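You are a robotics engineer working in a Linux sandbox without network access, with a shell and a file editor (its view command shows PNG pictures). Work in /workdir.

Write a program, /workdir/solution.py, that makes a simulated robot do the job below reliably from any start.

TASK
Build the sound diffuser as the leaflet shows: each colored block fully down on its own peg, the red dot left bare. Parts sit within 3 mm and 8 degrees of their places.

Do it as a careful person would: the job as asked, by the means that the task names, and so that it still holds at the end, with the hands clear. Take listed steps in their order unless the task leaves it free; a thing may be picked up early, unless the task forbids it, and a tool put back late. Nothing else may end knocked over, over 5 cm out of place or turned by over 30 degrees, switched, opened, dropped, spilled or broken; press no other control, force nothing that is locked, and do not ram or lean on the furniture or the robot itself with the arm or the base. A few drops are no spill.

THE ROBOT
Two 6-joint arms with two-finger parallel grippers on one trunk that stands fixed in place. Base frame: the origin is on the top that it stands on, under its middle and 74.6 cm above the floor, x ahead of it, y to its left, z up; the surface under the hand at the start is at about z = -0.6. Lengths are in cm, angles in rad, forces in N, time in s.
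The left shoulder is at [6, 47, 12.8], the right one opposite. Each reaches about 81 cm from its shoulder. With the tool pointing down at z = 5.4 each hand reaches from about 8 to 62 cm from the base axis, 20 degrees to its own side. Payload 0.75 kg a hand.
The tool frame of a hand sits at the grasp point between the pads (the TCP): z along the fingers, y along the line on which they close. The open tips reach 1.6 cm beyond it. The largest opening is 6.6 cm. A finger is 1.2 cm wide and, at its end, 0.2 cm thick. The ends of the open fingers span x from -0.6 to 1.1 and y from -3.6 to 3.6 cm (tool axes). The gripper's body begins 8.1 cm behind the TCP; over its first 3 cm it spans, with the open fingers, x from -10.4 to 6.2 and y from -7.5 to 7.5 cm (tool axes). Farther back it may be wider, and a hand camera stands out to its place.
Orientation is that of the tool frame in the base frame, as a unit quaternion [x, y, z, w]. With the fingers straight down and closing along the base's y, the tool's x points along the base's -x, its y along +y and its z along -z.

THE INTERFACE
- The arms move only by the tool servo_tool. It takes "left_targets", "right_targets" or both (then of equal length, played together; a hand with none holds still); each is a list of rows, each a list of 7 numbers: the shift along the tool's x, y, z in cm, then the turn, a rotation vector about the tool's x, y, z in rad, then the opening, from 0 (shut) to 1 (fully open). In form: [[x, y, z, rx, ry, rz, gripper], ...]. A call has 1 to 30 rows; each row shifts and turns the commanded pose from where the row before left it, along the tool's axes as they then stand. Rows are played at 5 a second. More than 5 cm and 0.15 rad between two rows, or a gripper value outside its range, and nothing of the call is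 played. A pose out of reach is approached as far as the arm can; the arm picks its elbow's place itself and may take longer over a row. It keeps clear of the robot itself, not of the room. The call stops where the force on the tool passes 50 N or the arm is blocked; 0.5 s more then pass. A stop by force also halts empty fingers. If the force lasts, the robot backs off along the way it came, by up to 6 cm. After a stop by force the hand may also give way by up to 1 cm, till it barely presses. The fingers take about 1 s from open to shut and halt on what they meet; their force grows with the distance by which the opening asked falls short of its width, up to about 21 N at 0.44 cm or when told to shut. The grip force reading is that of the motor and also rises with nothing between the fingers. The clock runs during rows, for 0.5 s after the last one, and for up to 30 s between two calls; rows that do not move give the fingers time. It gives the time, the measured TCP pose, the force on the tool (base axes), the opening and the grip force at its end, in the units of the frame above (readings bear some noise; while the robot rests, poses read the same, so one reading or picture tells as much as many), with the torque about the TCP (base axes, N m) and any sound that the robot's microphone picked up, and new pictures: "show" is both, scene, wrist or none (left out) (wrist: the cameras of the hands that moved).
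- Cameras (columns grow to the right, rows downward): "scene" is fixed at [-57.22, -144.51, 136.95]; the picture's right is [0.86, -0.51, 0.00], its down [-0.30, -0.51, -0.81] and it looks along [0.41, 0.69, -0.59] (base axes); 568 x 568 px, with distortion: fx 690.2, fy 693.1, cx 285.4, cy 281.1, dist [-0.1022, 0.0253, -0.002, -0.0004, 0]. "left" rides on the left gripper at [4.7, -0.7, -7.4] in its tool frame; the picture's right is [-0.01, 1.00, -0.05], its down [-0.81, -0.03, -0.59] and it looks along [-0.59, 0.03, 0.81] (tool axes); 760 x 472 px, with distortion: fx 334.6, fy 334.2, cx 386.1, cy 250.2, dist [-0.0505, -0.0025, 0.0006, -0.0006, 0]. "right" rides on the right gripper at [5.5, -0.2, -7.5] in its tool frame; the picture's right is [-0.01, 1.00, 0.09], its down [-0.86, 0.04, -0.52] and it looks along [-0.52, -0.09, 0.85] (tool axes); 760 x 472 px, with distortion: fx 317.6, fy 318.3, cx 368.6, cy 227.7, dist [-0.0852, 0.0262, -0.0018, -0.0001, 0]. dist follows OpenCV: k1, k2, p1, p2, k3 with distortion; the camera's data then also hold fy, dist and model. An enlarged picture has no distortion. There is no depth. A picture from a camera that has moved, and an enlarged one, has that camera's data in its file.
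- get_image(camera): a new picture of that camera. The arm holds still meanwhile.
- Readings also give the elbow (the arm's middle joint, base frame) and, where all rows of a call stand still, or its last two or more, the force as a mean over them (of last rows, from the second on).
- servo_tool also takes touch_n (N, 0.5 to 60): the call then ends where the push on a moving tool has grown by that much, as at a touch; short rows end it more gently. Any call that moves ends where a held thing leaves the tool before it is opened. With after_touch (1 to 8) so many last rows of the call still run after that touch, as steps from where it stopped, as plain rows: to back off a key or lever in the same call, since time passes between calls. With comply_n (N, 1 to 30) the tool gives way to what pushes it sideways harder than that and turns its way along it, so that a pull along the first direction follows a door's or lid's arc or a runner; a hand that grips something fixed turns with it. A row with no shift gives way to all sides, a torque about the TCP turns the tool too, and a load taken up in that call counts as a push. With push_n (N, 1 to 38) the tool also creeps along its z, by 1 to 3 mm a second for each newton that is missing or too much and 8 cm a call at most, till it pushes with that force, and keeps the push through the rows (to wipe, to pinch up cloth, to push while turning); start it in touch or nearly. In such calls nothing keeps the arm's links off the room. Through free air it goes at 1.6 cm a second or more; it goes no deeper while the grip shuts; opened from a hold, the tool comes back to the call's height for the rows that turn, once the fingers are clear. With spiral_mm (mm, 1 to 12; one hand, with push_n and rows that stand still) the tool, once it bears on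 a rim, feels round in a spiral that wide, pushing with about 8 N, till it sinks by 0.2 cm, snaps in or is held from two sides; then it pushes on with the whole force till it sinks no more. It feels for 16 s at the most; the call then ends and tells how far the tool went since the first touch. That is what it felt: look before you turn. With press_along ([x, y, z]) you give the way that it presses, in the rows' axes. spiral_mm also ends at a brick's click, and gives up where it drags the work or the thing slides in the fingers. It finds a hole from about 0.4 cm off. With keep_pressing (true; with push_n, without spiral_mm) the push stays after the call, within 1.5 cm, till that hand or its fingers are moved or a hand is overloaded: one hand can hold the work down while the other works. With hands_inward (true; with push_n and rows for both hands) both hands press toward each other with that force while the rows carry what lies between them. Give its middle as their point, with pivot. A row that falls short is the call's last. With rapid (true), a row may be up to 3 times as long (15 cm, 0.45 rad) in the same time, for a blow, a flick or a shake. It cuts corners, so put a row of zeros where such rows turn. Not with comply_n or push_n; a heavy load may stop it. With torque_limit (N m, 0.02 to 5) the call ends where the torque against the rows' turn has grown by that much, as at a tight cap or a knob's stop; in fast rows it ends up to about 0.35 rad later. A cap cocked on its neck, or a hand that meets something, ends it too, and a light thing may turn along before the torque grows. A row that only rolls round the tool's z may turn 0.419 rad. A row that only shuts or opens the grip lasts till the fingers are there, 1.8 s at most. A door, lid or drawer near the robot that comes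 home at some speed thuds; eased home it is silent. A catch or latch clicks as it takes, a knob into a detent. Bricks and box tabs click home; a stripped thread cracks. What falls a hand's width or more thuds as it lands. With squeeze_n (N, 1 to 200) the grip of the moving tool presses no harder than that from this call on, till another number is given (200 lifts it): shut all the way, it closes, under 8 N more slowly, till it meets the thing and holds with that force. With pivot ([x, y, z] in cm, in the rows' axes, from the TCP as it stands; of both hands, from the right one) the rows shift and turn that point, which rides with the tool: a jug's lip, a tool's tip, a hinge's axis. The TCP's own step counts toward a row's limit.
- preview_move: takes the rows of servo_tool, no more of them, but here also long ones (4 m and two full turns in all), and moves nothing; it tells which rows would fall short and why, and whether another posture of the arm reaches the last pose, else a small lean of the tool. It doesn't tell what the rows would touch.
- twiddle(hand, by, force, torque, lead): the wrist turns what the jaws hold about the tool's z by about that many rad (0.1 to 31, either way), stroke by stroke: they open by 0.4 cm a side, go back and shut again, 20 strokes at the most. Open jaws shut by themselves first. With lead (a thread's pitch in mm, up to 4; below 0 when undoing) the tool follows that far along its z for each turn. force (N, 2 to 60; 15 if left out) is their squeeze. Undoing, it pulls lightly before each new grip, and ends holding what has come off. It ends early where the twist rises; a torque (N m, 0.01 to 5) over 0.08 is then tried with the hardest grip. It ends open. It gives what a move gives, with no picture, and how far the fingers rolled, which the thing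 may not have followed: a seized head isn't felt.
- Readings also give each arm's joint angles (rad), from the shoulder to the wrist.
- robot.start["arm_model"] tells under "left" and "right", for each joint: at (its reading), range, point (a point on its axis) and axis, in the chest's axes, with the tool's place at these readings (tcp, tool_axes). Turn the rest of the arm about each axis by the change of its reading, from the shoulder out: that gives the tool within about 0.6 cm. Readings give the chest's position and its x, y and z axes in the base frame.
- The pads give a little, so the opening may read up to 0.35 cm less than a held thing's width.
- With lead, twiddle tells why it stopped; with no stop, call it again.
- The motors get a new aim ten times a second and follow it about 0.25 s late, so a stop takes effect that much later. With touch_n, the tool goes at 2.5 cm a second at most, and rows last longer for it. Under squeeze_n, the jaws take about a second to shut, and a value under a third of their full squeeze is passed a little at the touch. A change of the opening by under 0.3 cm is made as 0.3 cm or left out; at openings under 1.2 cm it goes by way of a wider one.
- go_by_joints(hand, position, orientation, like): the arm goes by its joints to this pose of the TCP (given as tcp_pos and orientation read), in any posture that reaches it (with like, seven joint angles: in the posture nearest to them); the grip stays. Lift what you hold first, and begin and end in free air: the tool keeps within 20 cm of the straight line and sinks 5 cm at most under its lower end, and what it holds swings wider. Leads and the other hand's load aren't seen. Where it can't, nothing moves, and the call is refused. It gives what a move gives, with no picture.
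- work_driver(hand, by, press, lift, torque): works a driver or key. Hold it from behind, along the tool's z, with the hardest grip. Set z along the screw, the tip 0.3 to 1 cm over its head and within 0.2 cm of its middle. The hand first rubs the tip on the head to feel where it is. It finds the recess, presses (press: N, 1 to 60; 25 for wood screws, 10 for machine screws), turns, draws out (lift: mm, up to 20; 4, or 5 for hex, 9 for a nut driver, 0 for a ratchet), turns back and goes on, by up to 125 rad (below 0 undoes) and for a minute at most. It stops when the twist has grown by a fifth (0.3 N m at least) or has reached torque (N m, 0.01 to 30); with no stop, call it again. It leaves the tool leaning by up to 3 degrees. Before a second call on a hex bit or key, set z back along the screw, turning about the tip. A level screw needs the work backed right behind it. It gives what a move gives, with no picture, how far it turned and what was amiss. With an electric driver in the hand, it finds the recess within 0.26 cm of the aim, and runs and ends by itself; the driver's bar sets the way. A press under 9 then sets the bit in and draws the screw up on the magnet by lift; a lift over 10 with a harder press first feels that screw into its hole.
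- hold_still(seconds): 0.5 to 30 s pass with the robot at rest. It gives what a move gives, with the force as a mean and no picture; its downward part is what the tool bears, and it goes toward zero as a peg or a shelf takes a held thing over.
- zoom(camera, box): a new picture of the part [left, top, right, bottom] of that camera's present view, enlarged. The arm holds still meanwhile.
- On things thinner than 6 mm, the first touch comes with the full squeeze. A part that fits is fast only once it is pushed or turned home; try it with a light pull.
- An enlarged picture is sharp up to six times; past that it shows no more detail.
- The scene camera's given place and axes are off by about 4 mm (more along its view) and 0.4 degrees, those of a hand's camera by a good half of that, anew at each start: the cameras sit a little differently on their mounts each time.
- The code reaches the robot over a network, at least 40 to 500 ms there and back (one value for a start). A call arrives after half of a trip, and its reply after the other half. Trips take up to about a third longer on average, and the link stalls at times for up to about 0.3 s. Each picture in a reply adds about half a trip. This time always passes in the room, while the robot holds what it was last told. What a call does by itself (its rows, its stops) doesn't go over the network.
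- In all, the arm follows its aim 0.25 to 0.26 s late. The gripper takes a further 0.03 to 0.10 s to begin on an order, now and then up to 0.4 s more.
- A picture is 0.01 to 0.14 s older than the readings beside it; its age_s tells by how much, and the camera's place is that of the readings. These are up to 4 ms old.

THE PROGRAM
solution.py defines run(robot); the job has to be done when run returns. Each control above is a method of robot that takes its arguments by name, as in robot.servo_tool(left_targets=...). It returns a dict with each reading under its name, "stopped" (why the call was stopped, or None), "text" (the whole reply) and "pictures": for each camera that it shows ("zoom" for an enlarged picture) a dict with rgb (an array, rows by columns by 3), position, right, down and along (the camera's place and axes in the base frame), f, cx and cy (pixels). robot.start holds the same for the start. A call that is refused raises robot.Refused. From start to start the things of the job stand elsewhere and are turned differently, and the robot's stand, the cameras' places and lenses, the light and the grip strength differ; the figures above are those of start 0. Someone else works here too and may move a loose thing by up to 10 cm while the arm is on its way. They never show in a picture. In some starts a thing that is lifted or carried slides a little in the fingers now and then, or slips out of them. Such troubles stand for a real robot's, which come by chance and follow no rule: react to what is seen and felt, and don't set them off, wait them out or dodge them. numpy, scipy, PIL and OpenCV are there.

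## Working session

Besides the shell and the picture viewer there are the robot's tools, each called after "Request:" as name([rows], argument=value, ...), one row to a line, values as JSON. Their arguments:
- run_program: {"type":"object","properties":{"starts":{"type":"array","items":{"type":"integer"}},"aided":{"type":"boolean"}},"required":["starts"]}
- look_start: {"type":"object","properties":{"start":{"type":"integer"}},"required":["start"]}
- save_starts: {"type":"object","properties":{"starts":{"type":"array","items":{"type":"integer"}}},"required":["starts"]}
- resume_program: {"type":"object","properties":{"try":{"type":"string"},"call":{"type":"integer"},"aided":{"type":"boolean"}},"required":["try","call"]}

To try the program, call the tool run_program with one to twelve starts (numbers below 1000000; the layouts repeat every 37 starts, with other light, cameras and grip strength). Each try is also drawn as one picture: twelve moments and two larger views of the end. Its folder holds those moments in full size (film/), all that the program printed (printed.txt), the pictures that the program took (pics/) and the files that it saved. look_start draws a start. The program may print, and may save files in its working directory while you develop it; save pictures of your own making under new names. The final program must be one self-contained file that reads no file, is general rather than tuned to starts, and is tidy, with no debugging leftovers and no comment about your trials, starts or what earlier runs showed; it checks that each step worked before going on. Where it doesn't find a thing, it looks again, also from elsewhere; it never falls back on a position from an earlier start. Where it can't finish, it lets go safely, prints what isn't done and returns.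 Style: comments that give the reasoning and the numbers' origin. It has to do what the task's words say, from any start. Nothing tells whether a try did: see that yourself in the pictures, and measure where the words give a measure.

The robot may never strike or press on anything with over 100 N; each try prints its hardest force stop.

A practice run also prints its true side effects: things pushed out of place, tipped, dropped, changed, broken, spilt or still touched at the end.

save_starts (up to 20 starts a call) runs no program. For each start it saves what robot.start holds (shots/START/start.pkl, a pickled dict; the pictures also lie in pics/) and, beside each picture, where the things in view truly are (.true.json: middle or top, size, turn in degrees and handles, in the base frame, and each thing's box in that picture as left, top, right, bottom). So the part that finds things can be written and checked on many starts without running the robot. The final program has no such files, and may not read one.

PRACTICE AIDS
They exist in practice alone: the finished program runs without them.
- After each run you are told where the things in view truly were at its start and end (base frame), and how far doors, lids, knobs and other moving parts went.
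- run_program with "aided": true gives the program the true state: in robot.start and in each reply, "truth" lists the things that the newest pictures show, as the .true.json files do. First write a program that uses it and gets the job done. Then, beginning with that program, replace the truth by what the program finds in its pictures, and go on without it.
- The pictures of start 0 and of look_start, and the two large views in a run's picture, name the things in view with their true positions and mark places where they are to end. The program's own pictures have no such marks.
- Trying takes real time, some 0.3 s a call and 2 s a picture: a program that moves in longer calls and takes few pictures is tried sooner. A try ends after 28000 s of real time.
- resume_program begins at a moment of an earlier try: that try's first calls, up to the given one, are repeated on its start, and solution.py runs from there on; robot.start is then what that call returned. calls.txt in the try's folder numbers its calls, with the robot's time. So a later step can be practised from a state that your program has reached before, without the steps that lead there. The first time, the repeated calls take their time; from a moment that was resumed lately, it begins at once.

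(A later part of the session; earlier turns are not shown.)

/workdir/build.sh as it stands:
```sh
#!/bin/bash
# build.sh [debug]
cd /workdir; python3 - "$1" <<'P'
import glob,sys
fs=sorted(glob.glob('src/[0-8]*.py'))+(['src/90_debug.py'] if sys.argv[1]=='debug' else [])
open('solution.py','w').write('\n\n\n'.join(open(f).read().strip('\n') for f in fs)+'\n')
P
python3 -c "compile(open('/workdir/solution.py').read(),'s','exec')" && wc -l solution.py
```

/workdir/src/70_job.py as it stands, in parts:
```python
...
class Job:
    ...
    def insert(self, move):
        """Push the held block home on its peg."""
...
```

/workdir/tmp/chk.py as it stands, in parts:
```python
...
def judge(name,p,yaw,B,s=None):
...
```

```bash
cd /workdir && cat src/60_plan.py src/90_debug.py
```

```text
# ---------------------------------------------------------------- choosing grips

# One block carried by one arm: its pose in the tool's axes, where it starts and ends, and the peg there, if any.
Move = namedtuple("Move", "cost arm block hold start goal cell")
NO_MOVE = Move(np.inf, *[None] * 6)
QUARTERS = np.array([pose(quarter * np.pi / 2 * UP) for quarter in range(4)])
DETOUR = 9.0                       # the cost at which setting a block down on the way is the better choice


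def grip_at(height, lean):
    """A block's pose in tool axes when the pads are that high on it and the tool leans by so many degrees."""
    return inverse(pose(DOWNWARD, height * UP) @ pose((0, np.radians(lean), 0)) @ pose(at=-PADS))


def holds(block, scale):
    """Ways to hold a block between two of its sides, as its poses in tool axes, and what each costs.

    The tool leans about the closing line. Up to 30 degrees that brings the camera over the block,
    so that it sees both block and peg; leaning the other way hides the peg from it.
    """
    height, ways = HEIGHT[block.kind] * scale, []
    for lean in range(-40, 51, 10) if block.T[2, 2] > 0.95 else range(-175, 180, 15):
        cost = np.interp(lean, (-90, -40, 0, 10, 30, 50, 90), (1, 4, 0.2, 0, 0.3, 1.5, 1))
        # Neighbours on the panel are 2.3 cm lower at least, which leaves room for the shallower grip.
        for depth in (1.5, 2.2) if abs(lean) < 60 else (height / 2, height - 1.8):
            ways.append((grip_at(height - depth, lean), cost + 0.3 * (depth < 2)))
        # A block that is hemmed in is taken by a corner, or across its edges: friction holds it even so.
        for z in (0.55, height / 2, height - 0.55) if block.hemmed_in else ():
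            ways += [(grip_at(z, lean) @ shift(x=way * (BLOCK / 2 * scale - 0.55)), cost + 5) for way in (-1, 0, 1)]
            ways += [(grip_at(z, lean) @ pose(turn * UP), cost + 5 + 12 * abs(turn)) for turn in (-0.4, -0.2, 0.2, 0.4)]
    return tuple(np.array(part) for part in zip(*ways))


def station_costs(world, arm, T, grips, rise, ignore, narrower=0.0):
    """For each grip and quarter turn, the cost of having a block at T and `rise` above it; infinite if impossible."""
    tools = (T @ QUARTERS @ np.linalg.inv(grips)[:, None]).reshape(-1, 4, 4)
    margin = np.minimum(*(arm.linkage.margin(shift(z=z) @ tools, arm.eye.offsets) for z in (0, rise)))
    openings = np.repeat(np.maximum(opening_for(grips, world.scale) - narrower, 0), 4).round(1)
    costs = np.full(len(tools), np.inf)
    for opening in set(openings[margin > 0.05]):
        fit = (margin > 0.05) & (openings == opening)
        known, clutter = clearances(world, arm.linkage, tools[fit], hand_points(opening), ignore)
        costs[fit] = (np.where(known > 0.1, 4 * np.maximum(1.2 - known, 0) ** 2, np.inf)
                      + clutter + 10 * np.maximum(0.25 - margin[fit], 0))
    return costs.reshape(-1, 4)


def entry_height(world, cell):
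    """How high over its seat a block has to come in to pass over the pegs and its neighbours."""
    neighbours = [HEIGHT[block.kind] for block in world.in_state("seated") if abs(np.subtract(block.cell, cell)).max() == 1]
    return max(neighbours, default=PEG_HEIGHT) * world.scale + 0.8


def best_moves(world, arms, block, goals, ignore=()):
    """For each goal (pose, peg or None), the cheapest Move that takes the block there in one grip."""
    grips, grip_costs = holds(block, world.scale)
    moves, ignore = [NO_MOVE] * len(goals), [block, *ignore]
    # After a failure, chance favours another grip than the last one.
    random = np.random.default_rng(world.setbacks)
    slopes = abs((block.T @ QUARTERS @ np.linalg.inv(grips)[:, None])[..., 2, 1])
    for arm in arms:
        taking = station_costs(world, arm, block.T, grips, 4.5, ignore, block.hemmed_in * FINGER_GAP / 2)
        taking += np.where(slopes < 0.75, 12 * slopes ** 2, np.inf)       # level jaws come down past it most easily
        taking += grip_costs[:, None] + random.uniform(0, np.clip(world.setbacks - 1, 0, 3), taking.shape)
        usable = np.isfinite(taking.min(1))
        for i, (goal, cell) in enumerate(goals if usable.any() else []):
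            rise = entry_height(world, cell) + 1 if cell else 4.5
            putting = station_costs(world, arm, goal, grips[usable], rise, ignore)
            costs = taking[usable].min(1) + putting.min(1)
            if cell:
                costs[~is_square(grips[usable])] = np.inf
            k = costs.argmin()
            if costs[k] < moves[i].cost:
                moves[i] = Move(costs[k], arm, block, grips[usable][k], block.T @ QUARTERS[taking[usable][k].argmin()],
                                goal @ QUARTERS[putting[k].argmin()], cell)
    return moves


def free_places(world, block, count=8):
    """Places on the table with room for that block and the fingers, the nearest to both arms first."""
    places = np.moveaxis(np.mgrid[10:52:2, -24:44:2, 0:1], 0, -1).reshape(-1, 3) + (world.table + 3) * UP
    room, chosen = world.room(places, [body for body in world.bodies() if body is not block]), []
    for i in np.argsort(norm((places[:, :2] - (22, 0)) * (0.6, 1), axis=1) - 3 * np.minimum(room, 8)):
        if room[i] > 4.5 and all(norm(places[i] - other) > 5 for other, _ in chosen):
            chosen.append((places[i], room[i]))
    return [(place - 3 * UP, room) for place, room in chosen[:count]]


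def resting_poses(world, block, least_upright):
    """Poses in which the block can be set down on the table: upright (1), lying (0) or upside down (-1)."""
    half, poses = block.box(world.scale)[1], []
    for place, room in free_places(world, block):
        attitudes = [(turn, tip, half[2]) for turn in (0, np.pi / 4) for tip in (0, np.pi)]
        if room > half[2] + 2:
            attitudes += [(turn, np.pi / 2, half[0]) for turn in np.arange(6) * np.pi / 3]
        poses += [pose(turn * UP, place + z * UP) @ pose((0, tip, 0)) @ shift(z=-half[2]) for turn, tip, z in attitudes]
    return [T for T in poses if T[2, 2] > least_upright - 0.5]


def detour(world, arms, block, seats):
    """A Move that sets the block down where, and how, it is nearer to getting onto one of the seats."""
    options = []
    goals = [(goal, None) for goal in resting_poses(world, block, block.T[2, 2] - 0.3 * block.hemmed_in)]
    for move in best_moves(world, arms, block, goals):
        if move.arm:
            upright = [(pose(at=move.goal[:3, 3] * (1, 1, 0) + world.table * UP), None)] if move.goal[2, 2] < 0.5 else []
            onward = min(then.cost + (0 if then.cell else 2.5 * DETOUR)
                         for then in best_moves(world, arms, Body(block.kind, move.goal), seats + upright, [block]))
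            if move.goal[2, 2] > block.T[2, 2] + 0.4 or block.hemmed_in:       # that is progress in itself
                onward = min(onward, (3 - move.goal[2, 2]) * DETOUR)
            options.append(move._replace(cost=move.cost + onward))
    return min(options, key=lambda move: move.cost, default=NO_MOVE)


def make_way(world, arms, block):
    """A Move that takes the nearest loose neighbour away from a block that the hand can't get at."""
    def distance(point):
        return norm((point - block.middle(world.scale))[:2])

    others = [other for other in world.in_state("loose", "askew") if 0 < distance(other.middle(world.scale)) < 15]
    for other in sorted(others, key=lambda other: distance(other.middle(world.scale)) - other.middle(world.scale)[2]):
        goals = [(pose(at=place), None) for place, _ in free_places(world, other, 16) if distance(place) > 16]
        move = min(best_moves(world, arms, other, goals), key=lambda move: move.cost, default=NO_MOVE)
        if move.arm:
            return move
    return NO_MOVE


def next_move(world, arms, blocks, cells):
    """What to do next to get these blocks of one colour onto those pegs."""
    seats = [(world.seat(cell), cell) for cell in cells]
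    for stray in world.in_state("askew"):         # a block of a later colour that has fallen onto the panel
        if stray not in blocks and box_distance(stray.middle(world.scale) * (1, 1, 0), *world.panel.box(world.scale)) < 2:
            move = detour(world, arms, stray, seats)
            if move.arm:
                return move
    table = [best_moves(world, arms, block, seats) for block in blocks]
    # Blocks and pegs are paired all at once, so that no block is left with a peg that its arm can't reach.
    pairings = ([row[i] for row, i in zip(table, order)] for order in itertools.permutations(range(len(cells))))
    moves = min(pairings, key=lambda moves: sum(min(move.cost, 2 * DETOUR) for move in moves))
    # A block that lies askew may be in the others' way, so it goes first.
    for block, move in sorted(zip(blocks, moves), key=lambda pair: (pair[0].state != "askew", pair[1].cost)):
        if move.cost > DETOUR:
            other = detour(world, arms, block, seats)
            move = other if other.cost + 4 < move.cost else move
        if move.arm:
            return move
    move = min((make_way(world, arms, block) for block in blocks), key=lambda move: move.cost)
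    if move.arm or all(block.hemmed_in for block in blocks):
        return move
    for block in blocks:
        block.hemmed_in = True
    return next_move(world, arms, blocks, cells)


def onward_move(world, arm, cells):
    """Where to take the block that an arm already holds: onto one of the pegs, or else back to the table."""
    seats = [(world.seat(cell), cell) for cell in cells if is_square(arm.hold) and arm.hold_is_sure]
    for goals in (seats, [(goal, None) for goal in resting_poses(world, arm.load, -1)]):
        moves = []
        for goal, cell in goals:
            rise = entry_height(world, cell) + 1 if cell else 4.5
            costs = station_costs(world, arm, goal, arm.hold[None], rise, [arm.load])[0] + DETOUR * (1 - goal[2, 2])
            moves.append(Move(costs.min(), arm, arm.load, arm.hold, arm.load.T, goal @ QUARTERS[costs.argmin()], cell))
        move = min(moves, key=lambda move: move.cost, default=NO_MOVE)
        if move.cost < np.inf:
            return move
    return NO_MOVE


def has_slid(move):
    """Whether the block has shifted so far in the fingers that the rest of the move has to be planned anew."""
    planned, now = inverse(move.hold), inverse(move.arm.hold)
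    return (norm(apply(now, PADS) - apply(planned, PADS)) > 0.7 or norm(difference(now, planned)[3:]) > 0.1
            or (move.cell is not None and not move.arm.hold_is_sure))


def pressing_pose(world, arms, block):
    """The arm, and the tool's pose, that put the shut finger tips on the top of a block when that is fully down."""
    leans, seat, best = np.arange(-50, 51, 10), world.seat(block.cell), (np.inf, None, None)
    # Shut, the tips reach a millimetre farther; leaning, they touch with a corner.
    grips = np.array([grip_at(HEIGHT[block.kind] * world.scale + 0.1 + 0.5 * abs(np.sin(np.radians(lean))), lean)
                      for lean in leans])
    for arm in arms:
        costs = station_costs(world, arm, seat, grips, 4, [block], FULL_OPENING) + abs(leans[:, None] - 10) / 20
        k, quarter = np.unravel_index(costs.argmin(), costs.shape)
        if costs.min() < best[0]:
            best = costs.min(), arm, seat @ QUARTERS[quarter] @ inverse(grips[k])
    return best[1:]
# ---------------------------------------------------------------- DEBUG LAYER (never in the final file)
import pickle, time, os
np.set_printoptions(precision=2, suppress=True, linewidth=170)
_LOG = open('trace.txt', 'w'); _N = [0]; _K = np.r_[1, 1, 1, 57.3, 57.3, 57.3]; _REC = []
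def log(*a): print(*a, file=_LOG, flush=True)
def _wrap(owner, name, after, before=None):
    f = getattr(owner, name)
    def g(*a, **k):
        b = before(*a, **k) if before else None
        try: r = f(*a, **k)
        except Mishap as e: log('  !!', name, str(e)[:90]); raise
        if after: after(r, b, *a, **k)
        return r
    setattr(owner, name, g)
_vi = View.__init__
def _vinit(s, picture, *a):
    _vi(s, picture, *a); s.n = _N[0]; _N[0] += 1
    s.meta = {k: v for k, v in picture.items() if k != 'rgb'}
    cv2.imwrite('v%03d.jpg' % s.n, np.asarray(picture['rgb'])[..., ::-1], [cv2.IMWRITE_JPEG_QUALITY, 97, cv2.IMWRITE_JPEG_SAMPLING_FACTOR, cv2.IMWRITE_JPEG_SAMPLING_FACTOR_444])
    _REC.append(dict(meta=s.meta, reading=s.reading, opening=s.opening, side=s.eye.drive.side))
View.__init__ = _vinit
def _state(w): return [(b.kind, b.T, b.state, b.cell) for b in w.bodies()]
def _blook(job, arm): return arm.hold, arm.tool, _state(job.world), (arm.eye.state, arm.eye.covariance, arm.eye.offsets, arm.eye.posture)
def _alook(v, b, job, arm):
    w = job.world; t = min(w.blocks, key=lambda c: norm((c.middle(w.scale) - v.tool[:3, 3])[:2]))
    ev = lambda c: '%s %d/%.2f/%.2f' % (c.kind[0], *evidence(v, c, w.bodies(), w.scale))
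    s = '  v%d t%.0f agr %d/%.2f %s %s d%s' % (v.n, arm.drive.reply['time'], *agreement(w, v, w.landmarks()), ev(w.panel), ev(t), difference(v.tool, b[1])[:3])
    if arm.load:
        s += ' dh%s' % (difference(arm.hold, b[0]) * _K)
        m = getattr(job, 'mv', None)
        if m and m.cell:
            off = difference(arm.load.T, w.seat(m.cell, m.goal)) * _K
            if norm(off[:2]) < 3: s += ' off%s' % off
    log(' '.join(s.split()))
    _REC[v.n].update(tool=v.tool, hold0=b[0], hold=arm.hold, before=b[2], eye=b[3], after=_state(w), mount=arm.eye.mount, white=arm.eye.white, scale=w.scale)
_wrap(Job, 'look', _alook, _blook)
def _bmove(job, m):
    job.mv = m
    log('MOVE', m.arm.drive.side, m.block.kind, m.block.state, m.start[:3, 3].round(1), '->', m.cell, m.goal[:3, 3].round(1), 'lean %.0f cost %.1f w %.2f' % (np.degrees(np.arctan2(m.hold[0, 2], -m.hold[2, 2])), m.cost, m.arm.drive.width))
_wrap(Job, 'take', None, _bmove)
def _bput(job, m):
    if m is not getattr(job, 'mv', None): _bmove(job, m)
_wrap(Job, 'insert', None, _bput); _wrap(Job, 'set_down', None, _bput)
_P = []
_wrap(Drive, 'bear_down', lambda r, b, d, aim, f: _P.append((d.reading, d.pressing(), d.upthrust, r, aim)))
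def _apush(r, b, arm, T, *a):
    D = np.array([difference(p[0], p[4]) for p in _P])
    log('  push', *['%.2f/%.0f/%.0f' % (arm.eye.true_pose(p[0])[2, 3] - T[2, 3], p[1], p[2]) for p in _P], 'drift %.2f %.1f' % (norm(D[:, :2], axis=1).max(), 57 * norm(D[:, 3:], axis=1).max()), r, (_P[-1][3] or '')[:80]); _P.clear()
_wrap(Arm, 'push_down', _apush)
_wrap(Job, 'press', None, lambda job, b: log('PRESS', b.kind, b.cell))
_sp = fit_on_peg
def fit_on_peg(w, v, b):
    r = _sp(w, v, b)
    if len(v) > 1: return r
    log('  onpeg', r, ' '.join(str(difference(b.T, w.seat(b.cell, b.T)) * _K).split())); return r
_fh = find_hole
def find_hole(w, v, b):
    _fh(w, v, b); log('  found', b.kind, b.middle(w.scale).round(1), 'axis', b.T[:3, 2], 'known', b.hole_known, 'edges %d/%.2f' % edges_found(v, [b], w.bodies(), w.scale), [x.n for x in v])
def _aw(r, b, job, *a):
    w = job.world
    log('WORLD s %.3f' % w.scale, *['%s%s%s' % (c.kind[0], c.state[0], c.middle(w.scale).round(1)) for c in w.bodies() if c.state != 'seated'], 'missing', [w.missing(c) for c in COUNT])
    pickle.dump((w.fixtures, w.clutter.astype(np.float16)), open('room.pkl', 'wb'))
_wrap(Job, 'survey', _aw); _wrap(Job, 'take_stock', _aw, lambda job, *a: log('STOCK', job.focus))
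_F = []
def _afollow(r, b, d, path):
    miss = difference(d.reading, path[-1]); _F.append((d.side, b, path[-1], d.reading, d.band, d._strain(), len(path), d.upthrust, d.grip, r))
    if r or norm(miss[:3]) > 1.5: log('  miss', miss * _K, 'way', difference(path[-1], b)[:3], (r or '')[:90])
_wrap(Drive, 'follow', _afollow, lambda d, path: d.reading)
_SHOVE = 0.08
_DROP, _RND, _play, _ND = 0.45, np.random.default_rng(), Arm.play, [0]
def _dplay(arm, rows):
    if arm.load and len(rows) > 12 and _RND.random() < _DROP and not _ND[0]:
        _ND[0] = 3; _play(arm, rows[:int(len(rows) * _RND.uniform(0.2, 1))]); arm.drive.set_opening(6.6); log('TESTDROP', arm.load.kind, arm.tool[:3, 3])
        raise Mishap('test drop')
    if arm.load and len(rows) > 12: _ND[0] = max(_ND[0] - 1, 0)
    _play(arm, rows)
Arm.play = _dplay
def _shove(job, m):
    w = job.world
    if _RND.random() < _SHOVE:
        a, r = _RND.uniform(0, 6.28), _RND.uniform(2, 8); P = w.panel.T
        D = moved(P, np.array([r * np.cos(a), r * np.sin(a), 0, 0, 0, _RND.normal(0, 0.15)])) @ inverse(P)
        if min([box_distance(b.T[:3, 3] + UP, D @ w.panel.box(w.scale)[0], w.panel.box(w.scale)[1]) for b in w.in_state('loose', 'askew')], default=9) > 2.5 and m.block.kind in ('cream', 'orange'):
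            for b in [w.panel] + w.in_state('seated'): b.T = D @ b.T
            log('TESTSHOVE', difference(w.panel.T, P) * _K)
_wrap(Job, 'insert', None, _shove)
_TRUTH = {}; _SEEN = set()
class _Tap:
    def __init__(s, robot): s._r = robot
    def __getattr__(s, n): return getattr(s._r, n)
    def get_image(s, **k):
        r = s._r.get_image(**k); _TRUTH[_N[0]] = r.get('truth'); return r
    def servo_tool(s, **k):
        r = s._r.servo_tool(**k)
        for l in r['text'].splitlines():
            if not l.startswith(('left_', 'right_', 'time', 'chest', 'stopped')) and l[:25] not in _SEEN: _SEEN.add(l[:25]); log('  >>', l[:200])
        return r
_run = run
def run(robot):
    t = time.time()
    try: _run(_Tap(robot))
    finally:
        pickle.dump((_REC, {k: v for k, v in robot.start.items() if k != 'pictures'}, {c: {k: v for k, v in p.items() if k != 'rgb'} for c, p in robot.start['pictures'].items()}), open('rec.pkl', 'wb'))
        pickle.dump((_F, _TRUTH), open('more.pkl', 'wb'))
        print('views', _N[0], 'real %.0f cpu %.0f' % (time.time() - t, time.process_time()))
```

```bash
cd /workdir && cat src/70_job.py
```

```text
# ---------------------------------------------------------------- the job

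# Points of the table that each hand looks at in turn. The views overlap and cover all that the arms reach.
SURVEY = ([(54, 38), (36, 40), (14, 38), (6, 16), (18, 22), (20, 6), (32, 18), (38, 8), (50, 20)],
          [(60, -16), (46, -18), (30, -20), (10, -20), (10, -4), (30, -4), (46, -4), (62, 0)])
SEARCH = list(itertools.product((16, 46), (-20, 8, 36)))     # where to look for a block that has gone missing


class GiveUp(Exception):
    """The job cannot be carried further."""


class Job:
    def __init__(self, robot):
        self.arms = [Arm(robot, side) for side in ("left", "right")]
        self.world, self.plan = None, {}
        self.focus = np.zeros(3)       # where the work was last going on

    # ---- looking

    def survey(self):
        """Map the table and read the leaflet, looking again from other places if either fails."""
        def swing_to(T):
            stopped = arm.drive.follow(swing(arm.linkage, arm.drive.reading, T))
            if stopped:           # a picture from where the hand has got to serves as well
                print("While looking round:", stopped)

        for arm in self.arms:
            swing_to(arm.above(arm.tool, arm.rest[2, 3]))
            swing_to(arm.rest)
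        views = []
        for aside in ((0, 0), (5, -4), (-4, 5)):
            for arm, targets in zip(self.arms, SURVEY):
                own = []
                for target in targets:
                    swing_to(arm.viewpoint(np.add(target, aside)))
                    own.append(arm.eye.view())
                swing_to(arm.rest)
                if arm.eye.white is None:
                    arm.eye.set_up(own)
                for view in own:
                    view.prepare()
                views += own
            world, placed = map_table(views)
            leaflet = world and read_leaflet(placed, world.table)
            if leaflet:
                self.world, (self.plan, sheet) = world, leaflet
                world.fixtures = [sheet] + STANDS + walls(world, sheet)
                world.clutter = map_clutter(world, placed)
                return
        raise GiveUp("the leaflet's chart could not be read" if world else "the panel was not found")

    def look(self, arm):
        """Take a picture, and fit to it the block in the hand, the hand's pose and the things around."""
        view = arm.eye.view()
        view.prepare()
        if self.has_lost_block(arm):
            raise Mishap("the block is no longer in the fingers")
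        if arm.load:
            share, hold = fit_hold(view, arm.load.kind, arm.hold, self.world.scale)
            arm.hold_is_sure = share > 0.5
            if arm.hold_is_sure:
                arm.hold = hold
            arm.load.T = view.tool @ arm.hold
        locate(self.world, view, ((1.2, 0), (1.2, 2), (2, 0)))
        if arm.load:
            arm.load.T = view.tool @ arm.hold
        return view

    def confirm(self, view, bodies):
        """Things that are where they should be show over 75 % of their edges; moved ones show under half."""
        # Any other block that has clearly gone from its place may now stand in the way.
        others = [([block], 0.2) for block in self.world.in_state("loose") if not self.world.setbacks]
        for group, least in [(bodies, 0.55)] + others:
            count, share = agreement(self.world, view, group)
            if count > 20 and share < least:
                self.focus = group[0].T[:3, 3]
                raise Mishap(f"{group[0].name} is not where it was")

    def look_at(self, target, merit):
        """Look from the best camera place by merit(places). A hand that holds a block does the looking itself."""
        arms = [arm for arm in self.arms if arm.load] or self.arms
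        _, T, arm = max(((*arm.vantage(self.world, target, merit), arm) for arm in arms),
                        key=lambda option: option[0] - 0.2 * option[2].resting)
        if T is None:
            return []
        self.use(arm)
        arm.travel(self.world, T)
        if not arm.load:
            arm.drive.set_opening(FULL_OPENING)
        return [self.look(arm)]

    def take_stock(self):
        """Find out anew where things are: round the last place of work and, while any is missing, farther off."""
        def novelty(cameras):
            apart = [norm(cameras - view.camera[:3, 3], axis=1) for view in views[-5:]]
            return np.min([np.full(len(cameras), 25)] + apart, axis=0) / 25 + unit(cameras - target)[:, 2]

        world, views = self.world, []
        for arm in self.arms:
            self.has_lost_block(arm)
        farther = sorted(SEARCH, key=lambda place: norm(place - self.focus[:2]))
        for place in [self.focus, self.focus, world.panel.T[:3, 3]] + farther:
            target, earlier = np.r_[place[:2], world.table + 3], len(views)
            for _ in range(3):
                views += self.look_at(target, novelty)
            if len(views) > earlier:
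                check_panel(world, views[earlier:])
                revise(world, views[-6:], target, self.plan)
                self.recheck_seats(views[earlier:])
                if not any(world.missing(colour) for colour in COUNT):
                    break
        for block in world.in_state("askew"):
            for _ in range(3):
                if not block.hole_known:
                    target = block.middle(world.scale)
                    views += self.look_at(target, lambda cameras: 4 * end_in_sight(world, block, cameras) + novelty(cameras))
                    find_hole(world, views[-6:], block)

    def recheck_seats(self, views):
        """Later work may have tilted a block on its peg. One that shows well enough and can be got at is pressed again."""
        world = self.world
        for block in world.in_state("seated"):
            before = block.T
            fit_on_peg(world, views, block)
            (count, share), (aside, high) = edges_found(views, [block], world.bodies(), world.scale), seating_error(world, block)
            wrong = count > 35 and share > 0.8 and max(aside, high - 0.05) > leeway(block) + 0.04
            if wrong and pressing_pose(world, self.arms, block)[0]:
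                block.state = "proud"
            else:
                block.T = before

    # ---- handling

    def use(self, arm):
        """The arms work in turn: the other one gets out of the way."""
        for other in self.arms:
            if other is not arm and not other.resting:
                other.travel(self.world, other.rest)

    def has_lost_block(self, arm):
        """The jaws shut further once a block has slipped out. Where it went, only pictures can tell."""
        width = BLOCK * self.world.scale
        lost = arm.load is not None and arm.drive.width < width - 0.7
        if lost:
            self.world.blocks.remove(arm.load)
            self.focus, arm.load = arm.tool[:3, 3], None
            arm.drive.set_opening(width + FINGER_GAP)
        return lost

    def take(self, move):
        arm, block, world = move.arm, move.block, self.world
        turn, self.focus = inverse(block.T) @ move.start, block.middle(world.scale)
        # The hand comes down in the plane of its jaws.
        way = unit(UP - move.start[2, 1] * move.start[:3, 1])

        def grasp(rise=0.0):
            return shift(*rise * way) @ block.T @ turn @ inverse(move.hold)

        self.use(arm)
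        # Things may have been moved: look from above the tallest of them, and again from just over the block.
        arm.travel(world, arm.above(grasp(3.5), max(grasp(7)[2, 3], world.table + 15)))
        opening = opening_for(move.hold, world.scale) - block.hemmed_in * FINGER_GAP / 2
        arm.drive.set_opening(opening)
        self.confirm(self.look(arm), [block])
        arm.settle(grasp(3.5), 0.4)
        self.confirm(self.look(arm), [block])
        arm.settle(grasp(3.5), 0.2)
        arm.settle(grasp(), 0.2)
        arm.drive.set_opening(0)
        # The pads give by up to 0.35 cm. Across its short axis a cream block is 0.5 cm narrower.
        if not BLOCK * world.scale - 0.42 < arm.drive.width < opening - 0.4:
            arm.drive.set_opening(opening)
            world.blocks.remove(block)
            raise Mishap(f"the fingers have not got hold of {block.name}")
        arm.load, arm.hold = block, inverse(arm.tool) @ block.T @ turn
        block.state, block.hemmed_in = "held", False
        arm.go(shift(*1.5 * way) @ arm.tool)
        self.look(arm)

    def let_go(self, arm, T, cell=None):
        block, arm.load = arm.load, None
        block.T, block.cell, block.state = T, cell, "proud" if cell else "loose" if T[2, 2] > 0.95 else "askew"
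        arm.drive.set_opening(opening_for(arm.hold, self.world.scale))
        arm.go(shift(z=3.5) @ arm.tool)

    def set_down(self, move):
        """Put the held block on the table."""
        arm, self.focus = move.arm, move.goal[:3, 3]
        arm.travel(self.world, shift(z=2.5) @ move.goal @ inverse(arm.hold))
        # The last aim lies a little too low, so that the block surely bears on the table when it is let go.
        for rise in (0.8, -0.25):
            self.look(arm)
            if has_slid(move):
                return
            try:
                arm.go(shift(z=rise) @ move.goal @ inverse(arm.hold), speed=3.0)
            except Mishap:        # it has touched down early
                break
        self.let_go(arm, move.goal)

    def offset(self, move):
        """How the held block lies against its seat, from a new picture."""
        world = self.world
        self.confirm(self.look(move.arm), [world.panel] + world.in_state("seated"))
        return difference(move.block.T, world.seat(move.cell, move.goal))

    def line_up(self, move, rise):
        """Bring the held block to that height over its seat, by pictures that show both. False if it has slid."""
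        arm, world = move.arm, self.world
        for _ in range(5):
            arm.settle(shift(z=rise) @ world.seat(move.cell, move.goal) @ inverse(arm.hold), 0.08, speed=5.0)
            off = self.offset(move) - np.r_[rise * UP, 0, 0, 0]
            if has_slid(move):
                return False
            # The peg's chamfer takes up about 2.5 mm; half of that is left for the way down.
            if norm(off[:2]) < 0.13 and abs(off[2]) < 0.35 and norm(off[3:]) < 0.025:
                break
        if norm(off[:2]) > 0.25 or norm(off[3:]) > 0.05:
            raise Mishap("the block could not be lined up")
        return True

    def insert(self, move):
        """Push the held block home on its peg."""
        arm, world, self.focus = move.arm, self.world, move.goal[:3, 3]
        entry, peg = entry_height(world, move.cell), PEG_HEIGHT * world.scale

        def tool_at(rise):
            return shift(z=rise) @ world.seat(move.cell, move.goal) @ inverse(arm.hold)

        arm.travel(world, tool_at(entry + 1))
        self.offset(move)
        # The gap to its neighbours is 3 mm, so it is lined up above each one's top.
        if has_slid(move) or not all(self.line_up(move, rise) for rise in np.arange(entry, peg + 2, -2.5 * world.scale)):
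            return
        for _ in range(3):
            if not self.line_up(move, peg + 0.6):
                return
            arm.go(tool_at(peg - 0.45), speed=2.5)
            self.look(arm)
            off = difference(move.block.T, world.seat(move.cell, move.goal))
            # Once the peg is in the hole there is no way back: the panel would come up with the block.
            if off[2] < peg - 0.25 or (norm(off[:2]) < 0.25 and norm(off[3:]) < 0.06):
                break
        else:
            raise Mishap("the hole has missed the peg")
        felt_home = arm.push_down(tool_at(0), 10, 24)
        self.let_go(arm, world.seat(move.cell, move.goal), move.cell)
        self.check_seat(arm, move.block, felt_home)

    def press(self, block):
        """Press on the top of a block that the grip alone did not get home. A push fit takes 28 N at most."""
        world, self.focus = self.world, block.T[:3, 3]
        block.presses += 1
        arm, T = pressing_pose(world, self.arms, block)
        if not arm:
            raise Mishap(f"no hand can get at {block.name} to press it down")
        top = HEIGHT[block.kind] * world.scale * UP
        off = apply(block.T, top) - apply(world.seat(block.cell), top)
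        self.use(arm)
        arm.drive.set_opening(0)
        arm.travel(world, shift(*off + 2 * UP) @ T)
        arm.settle(shift(*off + 0.4 * UP) @ T, 0.15, speed=3.0)
        felt_home = arm.push_down(T, 27, 33, off[:2])
        arm.go(shift(z=max(2, entry_height(world, block.cell) - top[2])) @ arm.tool)
        arm.drive.set_opening(FULL_OPENING)
        self.check_seat(arm, block, felt_home)

    def check_seat(self, arm, block, felt_home):
        """Measure how a block sits on its peg, and count it as seated if it is fully down and upright."""
        world = self.world
        if not fit_on_peg(world, [self.look(arm)], block):
            world.blocks.remove(block)
            raise Mishap("the block has not stayed on its peg")
        aside, high = seating_error(world, block)
        # The picture gives the height only to about 1 mm, so a firm stop that the hand has felt counts as well.
        if max(aside, high - 0.05 * felt_home) < leeway(block):
            block.T, block.state, world.setbacks = world.seat(block.cell, block.T), "seated", 0
        elif block.presses > 1 and high > 0.8 * PEG_HEIGHT:
            block.state, block.cell, block.presses, block.hole_known = "askew", None, 0, False
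            raise Mishap("the block does not go onto its peg")
        else:
            place_block(world, block, self.plan)

    # ---- the whole

    def open_cells(self, colour):
        filled = [block.cell for block in self.world.in_state("seated")]
        return [cell for cell in PEG_CELLS if self.plan[cell] == colour and cell not in filled]

    def unfinished(self):
        """The colours that still have a peg to be filled, in the leaflet's order."""
        return [colour for colour in HEIGHT if self.open_cells(colour)]

    def step(self):
        """Do the next thing: bring on the block in the hand, press one that stands proud, or fetch another."""
        world, colour = self.world, self.unfinished()[0]
        holder = next((arm for arm in self.arms if arm.load), None)
        blocks = [block for block in world.in_state("loose", "askew") if block.kind == colour]
        if holder:
            move = onward_move(world, holder, self.open_cells(colour) if holder.load.kind == colour else [])
        elif world.in_state("proud"):
            return self.press(world.in_state("proud")[0])
        elif blocks:
            move = next_move(world, self.arms, blocks, self.open_cells(colour))
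        else:
            raise Mishap(f"a {colour} block is missing")
        if not move.arm:
            raise Mishap(f"there is no way to get a {colour} block to its peg")
        if not holder:
            self.take(move)
        if not has_slid(move):
            (self.insert if move.cell else self.set_down)(move)

    def build(self):
        self.survey()
        world, self.focus = self.world, self.world.panel.T[:3, 3]
        in_doubt = any(world.missing(colour) for colour in COUNT)
        for _ in range(8 * len(PEG_CELLS)):
            try:
                if in_doubt or not self.unfinished():      # the finished work, too, is looked over once more
                    self.take_stock()
                if not self.unfinished():
                    return
                in_doubt = False
                self.step()
            except Mishap as mishap:
                in_doubt, world.setbacks = True, world.setbacks + 1
                if world.setbacks > 8:
                    raise GiveUp(mishap) from None
                print("Looking again:", mishap)
        raise GiveUp("too many steps were needed")

    def withdraw(self):
        """Put down what is still held, and take both hands away."""
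        for arm in self.arms:
            for _ in range(4):
                try:
                    if arm.load and not self.has_lost_block(arm):
                        move = onward_move(self.world, arm, [])
                        if move.arm:
                            self.set_down(move)
                    elif not arm.resting:
                        arm.travel(self.world, arm.rest)
                except Mishap as mishap:
                    print("While withdrawing:", mishap)


def run(robot):
    job = Job(robot)
    try:
        job.build()
        print("The diffuser is built.")
    except (GiveUp, robot.Refused) as reason:
        print("Not finished:", reason)
        for colour in job.unfinished() if job.world else COUNT:
            print(f"Not every {colour} block is down on its peg.")
    if job.world:
        job.withdraw()
```

```bash
cd /workdir && sleep 240; cat tmp/o1 tmp/o2; ps aux | grep p1.py | head
```

```text
0 15 8s Lc20(4)
1 15 14s Rb30*(1)
2 15 10s Rt10*(1)
3 15 10s Rc20(5)
4 15 11s Lc20(4) Rb30*(0)
5 15 8s Lo0(4)
6 15 9s Rc30(6) Ro10(4)
7 15 11s Lt50(3) Rb10*(1)
8 15 10s Ro30(4)
9 15 11s Lo10(3)
10 15 11s Lc30(3) Rc40(4)
11 15 11s Rb30*(1)
12 15 9s Rb10*(0)
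13 15 7s Lc40(5) Lt50(5)
14 15 7s Rt-10(1)
15 15 8s Rt30(4)
16 15 10s Lc20(3) Rb10*(0)
17 15 13s Lc30(4) Rt10*(0) Rt10*(1)
18 15 11s Rt20(4)
19 15 11s Rb10*(1)
20 15 9s Rt30(5) Rb20*(1)
21 15 10s Lc0(5) Rt10*(0)
22 15 10s Lc10(3) Rt30(4)
23 15 10s Lb30(5)
24 15 11s Rc20(4) Ro30(6) Rb10*(1)
25 15 9s Rb10*(0)
26 15 14s Lc30(4) Rt10*(1) Rb10*(1)
27 15 11s Lc10(3) Lc50*(9) Rt10*(1) Lb20(5)
28 15 10s Lc40(4) Lc20(5) Rb10*(3)
29 15 10s Rt30(3) Rb10*(0)
30 15 8s
31 14 8s Lo20(3)
32 15 13s Ro10*(0) Rb10*(0)
33 15 8s Lc30(3) Lt30(4)
34 15 8s Rt0*(1)
35 15 7s Rt-30(5)
36 15 12s Lc-40(8) Rb20*(1)
agent     6104  0.0  0.0   4320  2616 ?        S    16:28   0:00 grep p1.py
```

```bash
cd /workdir && cp -r src tmp/src_017 && ./build.sh
```

```text
2234 solution.py
```

Request:
run_program(starts=[14,15])

```text
start 14: the program ran to its end; ended at 885 s after 548 calls; force stops 0; side effects: none; picture: runs/017_start14/film.png
truly, at the start (base frame, cm): diffuser panel middle [25.2, 8.3, 1.1], turned 172.0 degrees; cream block middle [22.0, 26.5, 1.2], turned 82.0 degrees; cream block middle [24.2, -11.1, 1.2], turned -90.0 degrees; cream block middle [23.5, -18.6, 1.2], turned 112.0 degrees; cream block middle [33.2, 30.4, 1.2], turned 87.0 degrees; orange block middle [40.5, 35.6, 2.5], turned -130.0 degrees; orange block middle [45.9, 5.5, 2.5], turned -18.0 degrees; orange block middle [33.1, 22.2, 2.5], turned -95.0 degrees; orange block middle [45.7, -1.4, 2.5], turned -85.0 degrees; teal block middle [48.3, 20.0, 3.8], turned -22.0 degrees; teal block middle [31.8, -16.5, 3.8], turned -132.0 degrees; teal block middle [33.6, -7.4, 3.8], turned 81.0 degrees; teal block middle [51.2, 32.7, 3.8], turned 150.0 degrees; brown block middle [37.7,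 -22.7, 5.2], turned 147.0 degrees; brown block middle [41.1, -7.7, 5.2], turned -98.0 degrees; brown block middle [46.3, -14.4, 5.2], turned -88.0 degrees
truly, at the end (base frame, cm): diffuser panel middle [24.9, 8.5, 1.1], turned 172.0 degrees; cream block middle [26.2, 1.5, 3.4], turned 173.0 degrees; cream block middle [22.3, 6.6, 3.5], turned -8.0 degrees; cream block middle [32.5, 14.3, 3.4], turned -98.0 degrees; cream block middle [18.4, 11.7, 3.4], turned -98.0 degrees; orange block middle [17.2, 2.7, 4.7], turned 172.0 degrees; orange block middle [27.4, 10.5, 4.7], turned -8.0 degrees; orange block middle [31.3, 5.3, 4.8], turned 172.0 degrees; orange block middle [23.5, 15.6, 4.8], turned -8.0 degrees; teal block middle [22.9, 11.1, 6.1], turned -98.0 degrees; teal block middle [30.6, 0.8, 6.1], turned -8.0 degrees; teal block middle [28.1, 14.9, 6.1], turned -8.0 degrees; teal block middle [17.8, 7.2, 6.1], turned 172.0 degrees; brown block middle [21.7, 2.1, 7.4], turned -98.0 degrees; brown block middle [26.8, 5.9, 7.4], turned -98.0 degrees; brown block middle [31.9, 9.8, 7.4], turned -98.0 degrees
The diffuser is built.

start 15: the program ran to its end; ended at 1421 s after 652 calls; force stops 0; side effects: none; picture: runs/017_start15/film.png
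truly, at the start (base frame, cm): diffuser panel middle [38.5, 7.6, 1.7], turned -93.0 degrees; cream block middle [17.7, 27.2, 1.8], turned -75.0 degrees; cream block middle [22.3, -11.4, 1.8], turned -33.0 degrees; cream block middle [21.6, 10.3, 1.8], turned 65.0 degrees; cream block middle [28.2, 37.4, 1.8], turned 39.0 degrees; orange block middle [28.0, 26.4, 3.1], turned -80.0 degrees; orange block middle [51.8, 41.8, 3.1], turned 45.0 degrees; orange block middle [39.6, -8.7, 3.1], turned -90.0 degrees; orange block middle [41.6, 43.0, 3.1], turned -5.0 degrees; teal block middle [36.9, 29.5, 4.4], turned 107.0 degrees; teal block middle [43.4, -19.1, 4.4], turned 56.0 degrees; teal block middle [33.5, -6.6, 4.4], turned -13.0 degrees; teal block middle [48.6, 36.0, 4.4], turned -41.0 degrees; brown block middle [30.4, -19.0, 5.7], turned 177.0 degrees; brown block middle [56.3, -15.4, 5.7], turned -80.0 degrees; brown block middle [47.9, -12.5, 5.7], turned -100.0 degrees
truly, at the end (base frame, cm): diffuser panel middle [38.5, 7.7, 1.7], turned -93.0 degrees; cream block middle [32.0, 14.7, 4.0], turned 177.0 degrees; cream block middle [35.9, 1.0, 4.0], turned 87.0 degrees; cream block middle [40.6, 5.3, 4.0], turned 177.0 degrees; cream block middle [45.3, 9.6, 4.0], turned 177.0 degrees; orange block middle [44.9, 0.6, 5.4], turned 177.0 degrees; orange block middle [36.3, 10.1, 5.4], turned -93.0 degrees; orange block middle [31.6, 5.7, 5.3], turned -3.0 degrees; orange block middle [41.0, 14.3, 5.3], turned -3.0 degrees; teal block middle [36.1, 5.6, 6.7], turned -92.0 degrees; teal block middle [40.4, 0.8, 6.6], turned 177.0 degrees; teal block middle [45.4, 14.1, 6.7], turned -3.0 degrees; teal block middle [31.8, 10.3, 6.7], turned 178.0 degrees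; brown block middle [36.5, 14.6, 8.0], turned 178.0 degrees; brown block middle [45.1, 5.1, 7.9], turned -3.0 degrees; brown block middle [40.8, 9.8, 7.9], turned -2.0 degrees
The diffuser is built.
```

```bash
cd /workdir; cat tmp/chk.py; ls runs/017_start14; cat exp/dev.py
```

```text
"""end errors from the logged truth of aided runs"""
import sys,pickle,numpy as np
H={"cream":3.5,"orange":6.0,"teal":8.5,"brown":11.0}
def judge(name,p,yaw,B,s=None):
    P=np.array([b[1] for b in B]);best=None
    for s_ in ([s] if s else np.arange(.9,1.1,.002)):
        for dy in (-.4,-.2,0,.2,.4):
            a=np.radians(yaw+dy);R=np.array([[np.cos(a),-np.sin(a)],[np.sin(a),np.cos(a)]]);L=(P[:,:2]-p[:2])@R
            c=np.round(L/(4.3*s_)+1.5);e=np.c_[L-(c-1.5)*4.3*s_,P[:,2]-p[2]-np.array([(0.45+H[b[0]]/2)*s_ for b in B])]
            k=np.minimum(np.linalg.norm(e,axis=1),.4).sum()
            if best is None or k<best[0]: best=(k,c,e,s_)
    _,c,e,s=best;n=np.linalg.norm(e,axis=1);d={tuple(int(x) for x in k):b[0][0].upper() for k,b in zip(c,B)}
    chart=''.join(d.get((i,j),'.') for i in range(4) for j in range(4));i=n.argmax()
    print(name,len(B),chart,'OK' if chart=='CBOTTOBCOTCB.CTO' and n.max()<.3 else 'CHECK','worst %.2f %s%s'%(n.max(),B[i][0],c[i].astype(int)),'maxz %.2f'%e[:,2].max(),'tilt',sorted(b[2] for b in B)[-3:],'top3',np.sort(n)[-3:].round(2))
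if __name__=='__main__':
  for run in sys.argv[1:]:
    F,TR=pickle.load(open(f'{run}/more.pkl','rb'));T=max([TR[k] for k in sorted(TR)[-3:]][::-1],key=lambda t:sum('block' in x['name'] for x in t))
    p=[x for x in T if 'diffuser' in x['name']][0]
    judge(run[5:],np.array(p['centre']),p['yaw'],[(x['name'].split()[0],x['centre'],x['tilt']) for x in T if x['name'].split()[0] in H and 'block' in x['name']],p['size'][0]/19.8)
calls.txt
film
film.png
pics
printed.txt
solution.py
import glob,pickle,json,time,sys
for f in sorted(glob.glob('/workdir/src/[0-8]*.py')): exec(compile(open(f).read(),f,'exec'))
np.set_printoptions(precision=2,suppress=True,linewidth=170)
def truth(st):
    th={}
    for c in ['scene','left','right']:
        for t in json.load(open(f'/workdir/shots/{st%37}/pics/000_{c}.true.json'))['things']: th[(t['name'],tuple(t['centre']))]=t
    th=[t for t in th.values() if 'block' in t['name'] or 'panel' in t['name']];p=[t for t in th if 'panel' in t['name']][0]
    w=World();s=w.scale=p['size'][0]/19.8;z0=np.mean([t['centre'][2]-HEIGHT[t['name'].split()[0]]*s/2 for t in th if t is not p])
    w.panel=Body('panel',pose((0,0,np.radians(p['yaw'])),(*p['centre'][:2],z0)));w.blocks=[Body(t['name'].split()[0],pose((0,0,np.radians(t['yaw'])),(*t['centre'][:2],z0))) for t in th if t is not p]
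    return w
class Fake:
    def __init__(s,start): s.start=start
def load_survey(st):
    L=pickle.load(open(f'/workdir/runs/008_start{st}/log.pkl','rb'));r=Fake(L[0]);V=[]
    for h in('left','right'):
        d=Drive(r,h);e=Eye(d,L[0]['pictures'][h]);own=[]
        for rep in L[1:]:
            if h in rep['pictures']: d._read(rep);own.append(View(rep['pictures'][h],d.reading,d.width,e))
        e.set_up(own)
        for v in own: v.prepare()
        V+=own
    return V
def draw(v,bodies,scale,z=1):
    im=cv2.resize(v.image[...,::-1].astype(np.uint8),None,fx=z,fy=z)
    if bodies:
        for p in visible_edges(v,bodies,bodies,scale,4)[2]: cv2.circle(im,tuple(np.round((p+.5)*z-.5).astype(int)),1 if z>1 else 0,(0,255,0),-1)
    return im
def mont(ims,nc,f='/workdir/tmp/a.png',W=1800):
    ims=ims+[ims[0]*0]*(-len(ims)%nc);M=np.vstack([np.hstack(ims[i:i+nc]) for i in range(0,len(ims),nc)])
    if M.shape[1]>W: M=cv2.resize(M,None,fx=W/M.shape[1],fy=W/M.shape[1],interpolation=cv2.INTER_AREA)
    cv2.imwrite(f,M)
def mapped(st):
    """views with fitted poses and the true world brought into the fitted frame"""
    import os
    V=load_survey(st);f=f'/workdir/tmp/map{st}.pkl'
    if not os.path.exists(f):
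        w,_=map_table(V)
        pickle.dump((w.scale,[(b.kind,b.T) for b in w.bodies()],[v.tool for v in V]),open(f,'wb'))
    s,B,T=pickle.load(open(f,'rb'));w=World();w.scale=s;B=[Body(*b) for b in B];w.panel,w.blocks=B[0],B[1:]
    for v,t in zip(V,T): v.tool=t
    return w,V
def load_run(run):
    R,S,P=pickle.load(open(f'/workdir/runs/{run}/rec.pkl','rb'));S=dict(S,pictures=P);r=Fake(S)
    return R,{h:Arm(r,h) for h in('left','right')}
def load_view(run,n,when='after',cache={}):
    if run not in cache: cache[run]=load_run(run)
    R,A=cache[run];r=R[n];a=A[r['side']];e=a.eye;k=r if 'mount' in r else [x for x in R if 'mount' in x and x['side']==r['side']][0]
    e.mount,e.white=k['mount'],k['white'];e.state,e.covariance,e.offsets,e.posture=k['eye']
    v=View(dict(r['meta'],rgb=cv2.imread(f'/workdir/runs/{run}/v{n:03d}.jpg')[...,::-1]),r['reading'],r['opening'],e);v.prepare();v.rec=r;v.arm=a
    if when=='after' and 'tool' in r: v.tool=r['tool']
    w=World();w.scale=k['scale'];B=[]
    for kind,T,state,cell in k[when]: b=Body(kind,T,state);b.cell=cell;B.append(b)
    w.panel,w.blocks=B[0],B[1:];w.fixtures,w.clutter=pickle.load(open(f'/workdir/runs/{run}/room.pkl','rb'));w.clutter=w.clutter.astype(float)
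    return w,v
```

View /workdir/runs/017_start15/film.png

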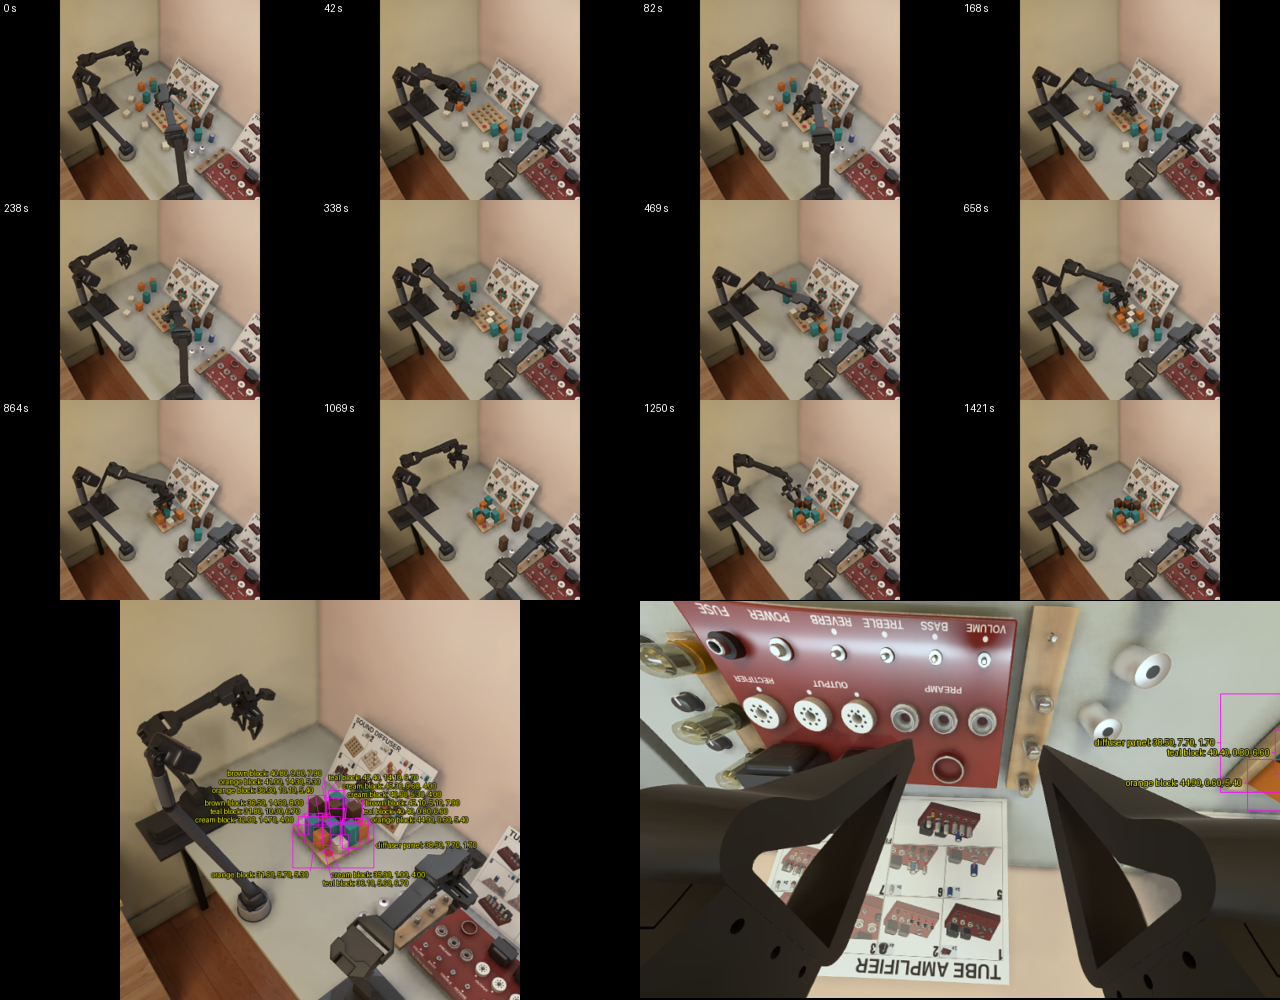

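```bash
cd /workdir && cat > tmp/paste.py <<'E'
"""stdin lines: name | px py pz yaw | x y z yaw ... (15 blocks in the order cream x4, orange x4, teal x4, brown x3)"""
import sys,numpy as np
sys.path.insert(0,'/workdir/tmp');from chk import judge
K=['cream']*4+['orange']*4+['teal']*4+['brown']*3
for l in sys.stdin:
    if '|' not in l: continue
    n,p,b=l.split('|');p=np.array(p.split(),float);b=np.array(b.replace(';',' ').split(),float).reshape(-1,4)
    judge(n,p[:3],p[3],[(k,x[:3],int(abs((x[3]-p[3]+45)%90-45))) for k,x in zip(K,b)])
E
python3 tmp/paste.py <<'E'
14|24.9 8.5 1.1 172|26.2 1.5 3.4 173;22.3 6.6 3.5 -8;32.5 14.3 3.4 -98;18.4 11.7 3.4 -98;17.2 2.7 4.7 172;27.4 10.5 4.7 -8;31.3 5.3 4.8 172;23.5 15.6 4.8 -8;22.9 11.1 6.1 -98;30.6 0.8 6.1 -8;28.1 14.9 6.1 -8;17.8 7.2 6.1 172;21.7 2.1 7.4 -98;26.8 5.9 7.4 -98;31.9 9.8 7.4 -98
15|38.5 7.7 1.7 -93|32.0 14.7 4.0 177;35.9 1.0 4.0 87;40.6 5.3 4.0 177;45.3 9.6 4.0 177;44.9 0.6 5.4 177;36.3 10.1 5.4 -93;31.6 5.7 5.3 -3;41.0 14.3 5.3 -3;36.1 5.6 6.7 -92;40.4 0.8 6.6 177;45.4 14.1 6.7 -3;31.8 10.3 6.7 178;36.5 14.6 8.0 178;45.1 5.1 7.9 -3;40.8 9.8 7.9 -2
E
head -30 runs/017_start15/calls.txt | cut -c1-150; sed -n 300,320p runs/017_start15/calls.txt | cut -c1-120
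```

```text
14 15 CBOTTOBCOTCB.CTO OK worst 0.12 orange[2 0] maxz 0.08 tilt [0, 0, 1] top3 [0.1  0.1  0.12]
15 15 CBOTTOBCOTCB.CTO OK worst 0.19 teal[0 3] maxz 0.08 tilt [1, 1, 1] top3 [0.1  0.1  0.19]
1 1.2 s servo_tool
2 4.4 s servo_tool
3 6.2 s servo_tool
4 10.7 s servo_tool
5 13.2 s servo_tool
6 13.8 s get_image
7 16.4 s servo_tool
8 17.1 s get_image
9 22.2 s servo_tool
10 22.8 s get_image
11 30.2 s servo_tool
12 31.5 s servo_tool
13 32.0 s get_image
14 36.6 s servo_tool
15 37.1 s get_image
16 42.2 s servo_tool
17 42.7 s get_image
18 47.8 s servo_tool
19 48.2 s get_image
20 53.2 s servo_tool
21 53.7 s get_image
22 58.2 s servo_tool
23 58.7 s get_image
24 62.3 s servo_tool
25 66.1 s servo_tool
26 66.6 s get_image
27 69.1 s servo_tool
28 69.7 s get_image
29 72.5 s servo_tool
30 73.0 s get_image
300 697.0 s servo_tool
301 697.5 s get_image
302 700.2 s servo_tool
303 700.9 s get_image
304 703.9 s servo_tool
305 705.5 s servo_tool
306 707.1 s servo_tool
307 707.7 s get_image
308 710.3 s servo_tool
309 711.9 s servo_tool
310 713.4 s servo_tool
311 714.0 s get_image
312 716.5 s servo_tool
313 716.9 s get_image
314 719.0 s servo_tool
315 720.2 s servo_tool
316 721.4 s servo_tool
317 722.8 s servo_tool
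318 724.0 s servo_tool
319 725.6 s servo_tool
320 727.6 s servo_tool
```

```bash
cd /workdir && sed -i 's/^_SHOVE = 0.08/_SHOVE = 0.0/; s/^_DROP, _RND, _play, _ND = 0.45/_DROP, _RND, _play, _ND = 0.0/' src/90_debug.py && ./build.sh debug
```

```text
2341 solution.py
```

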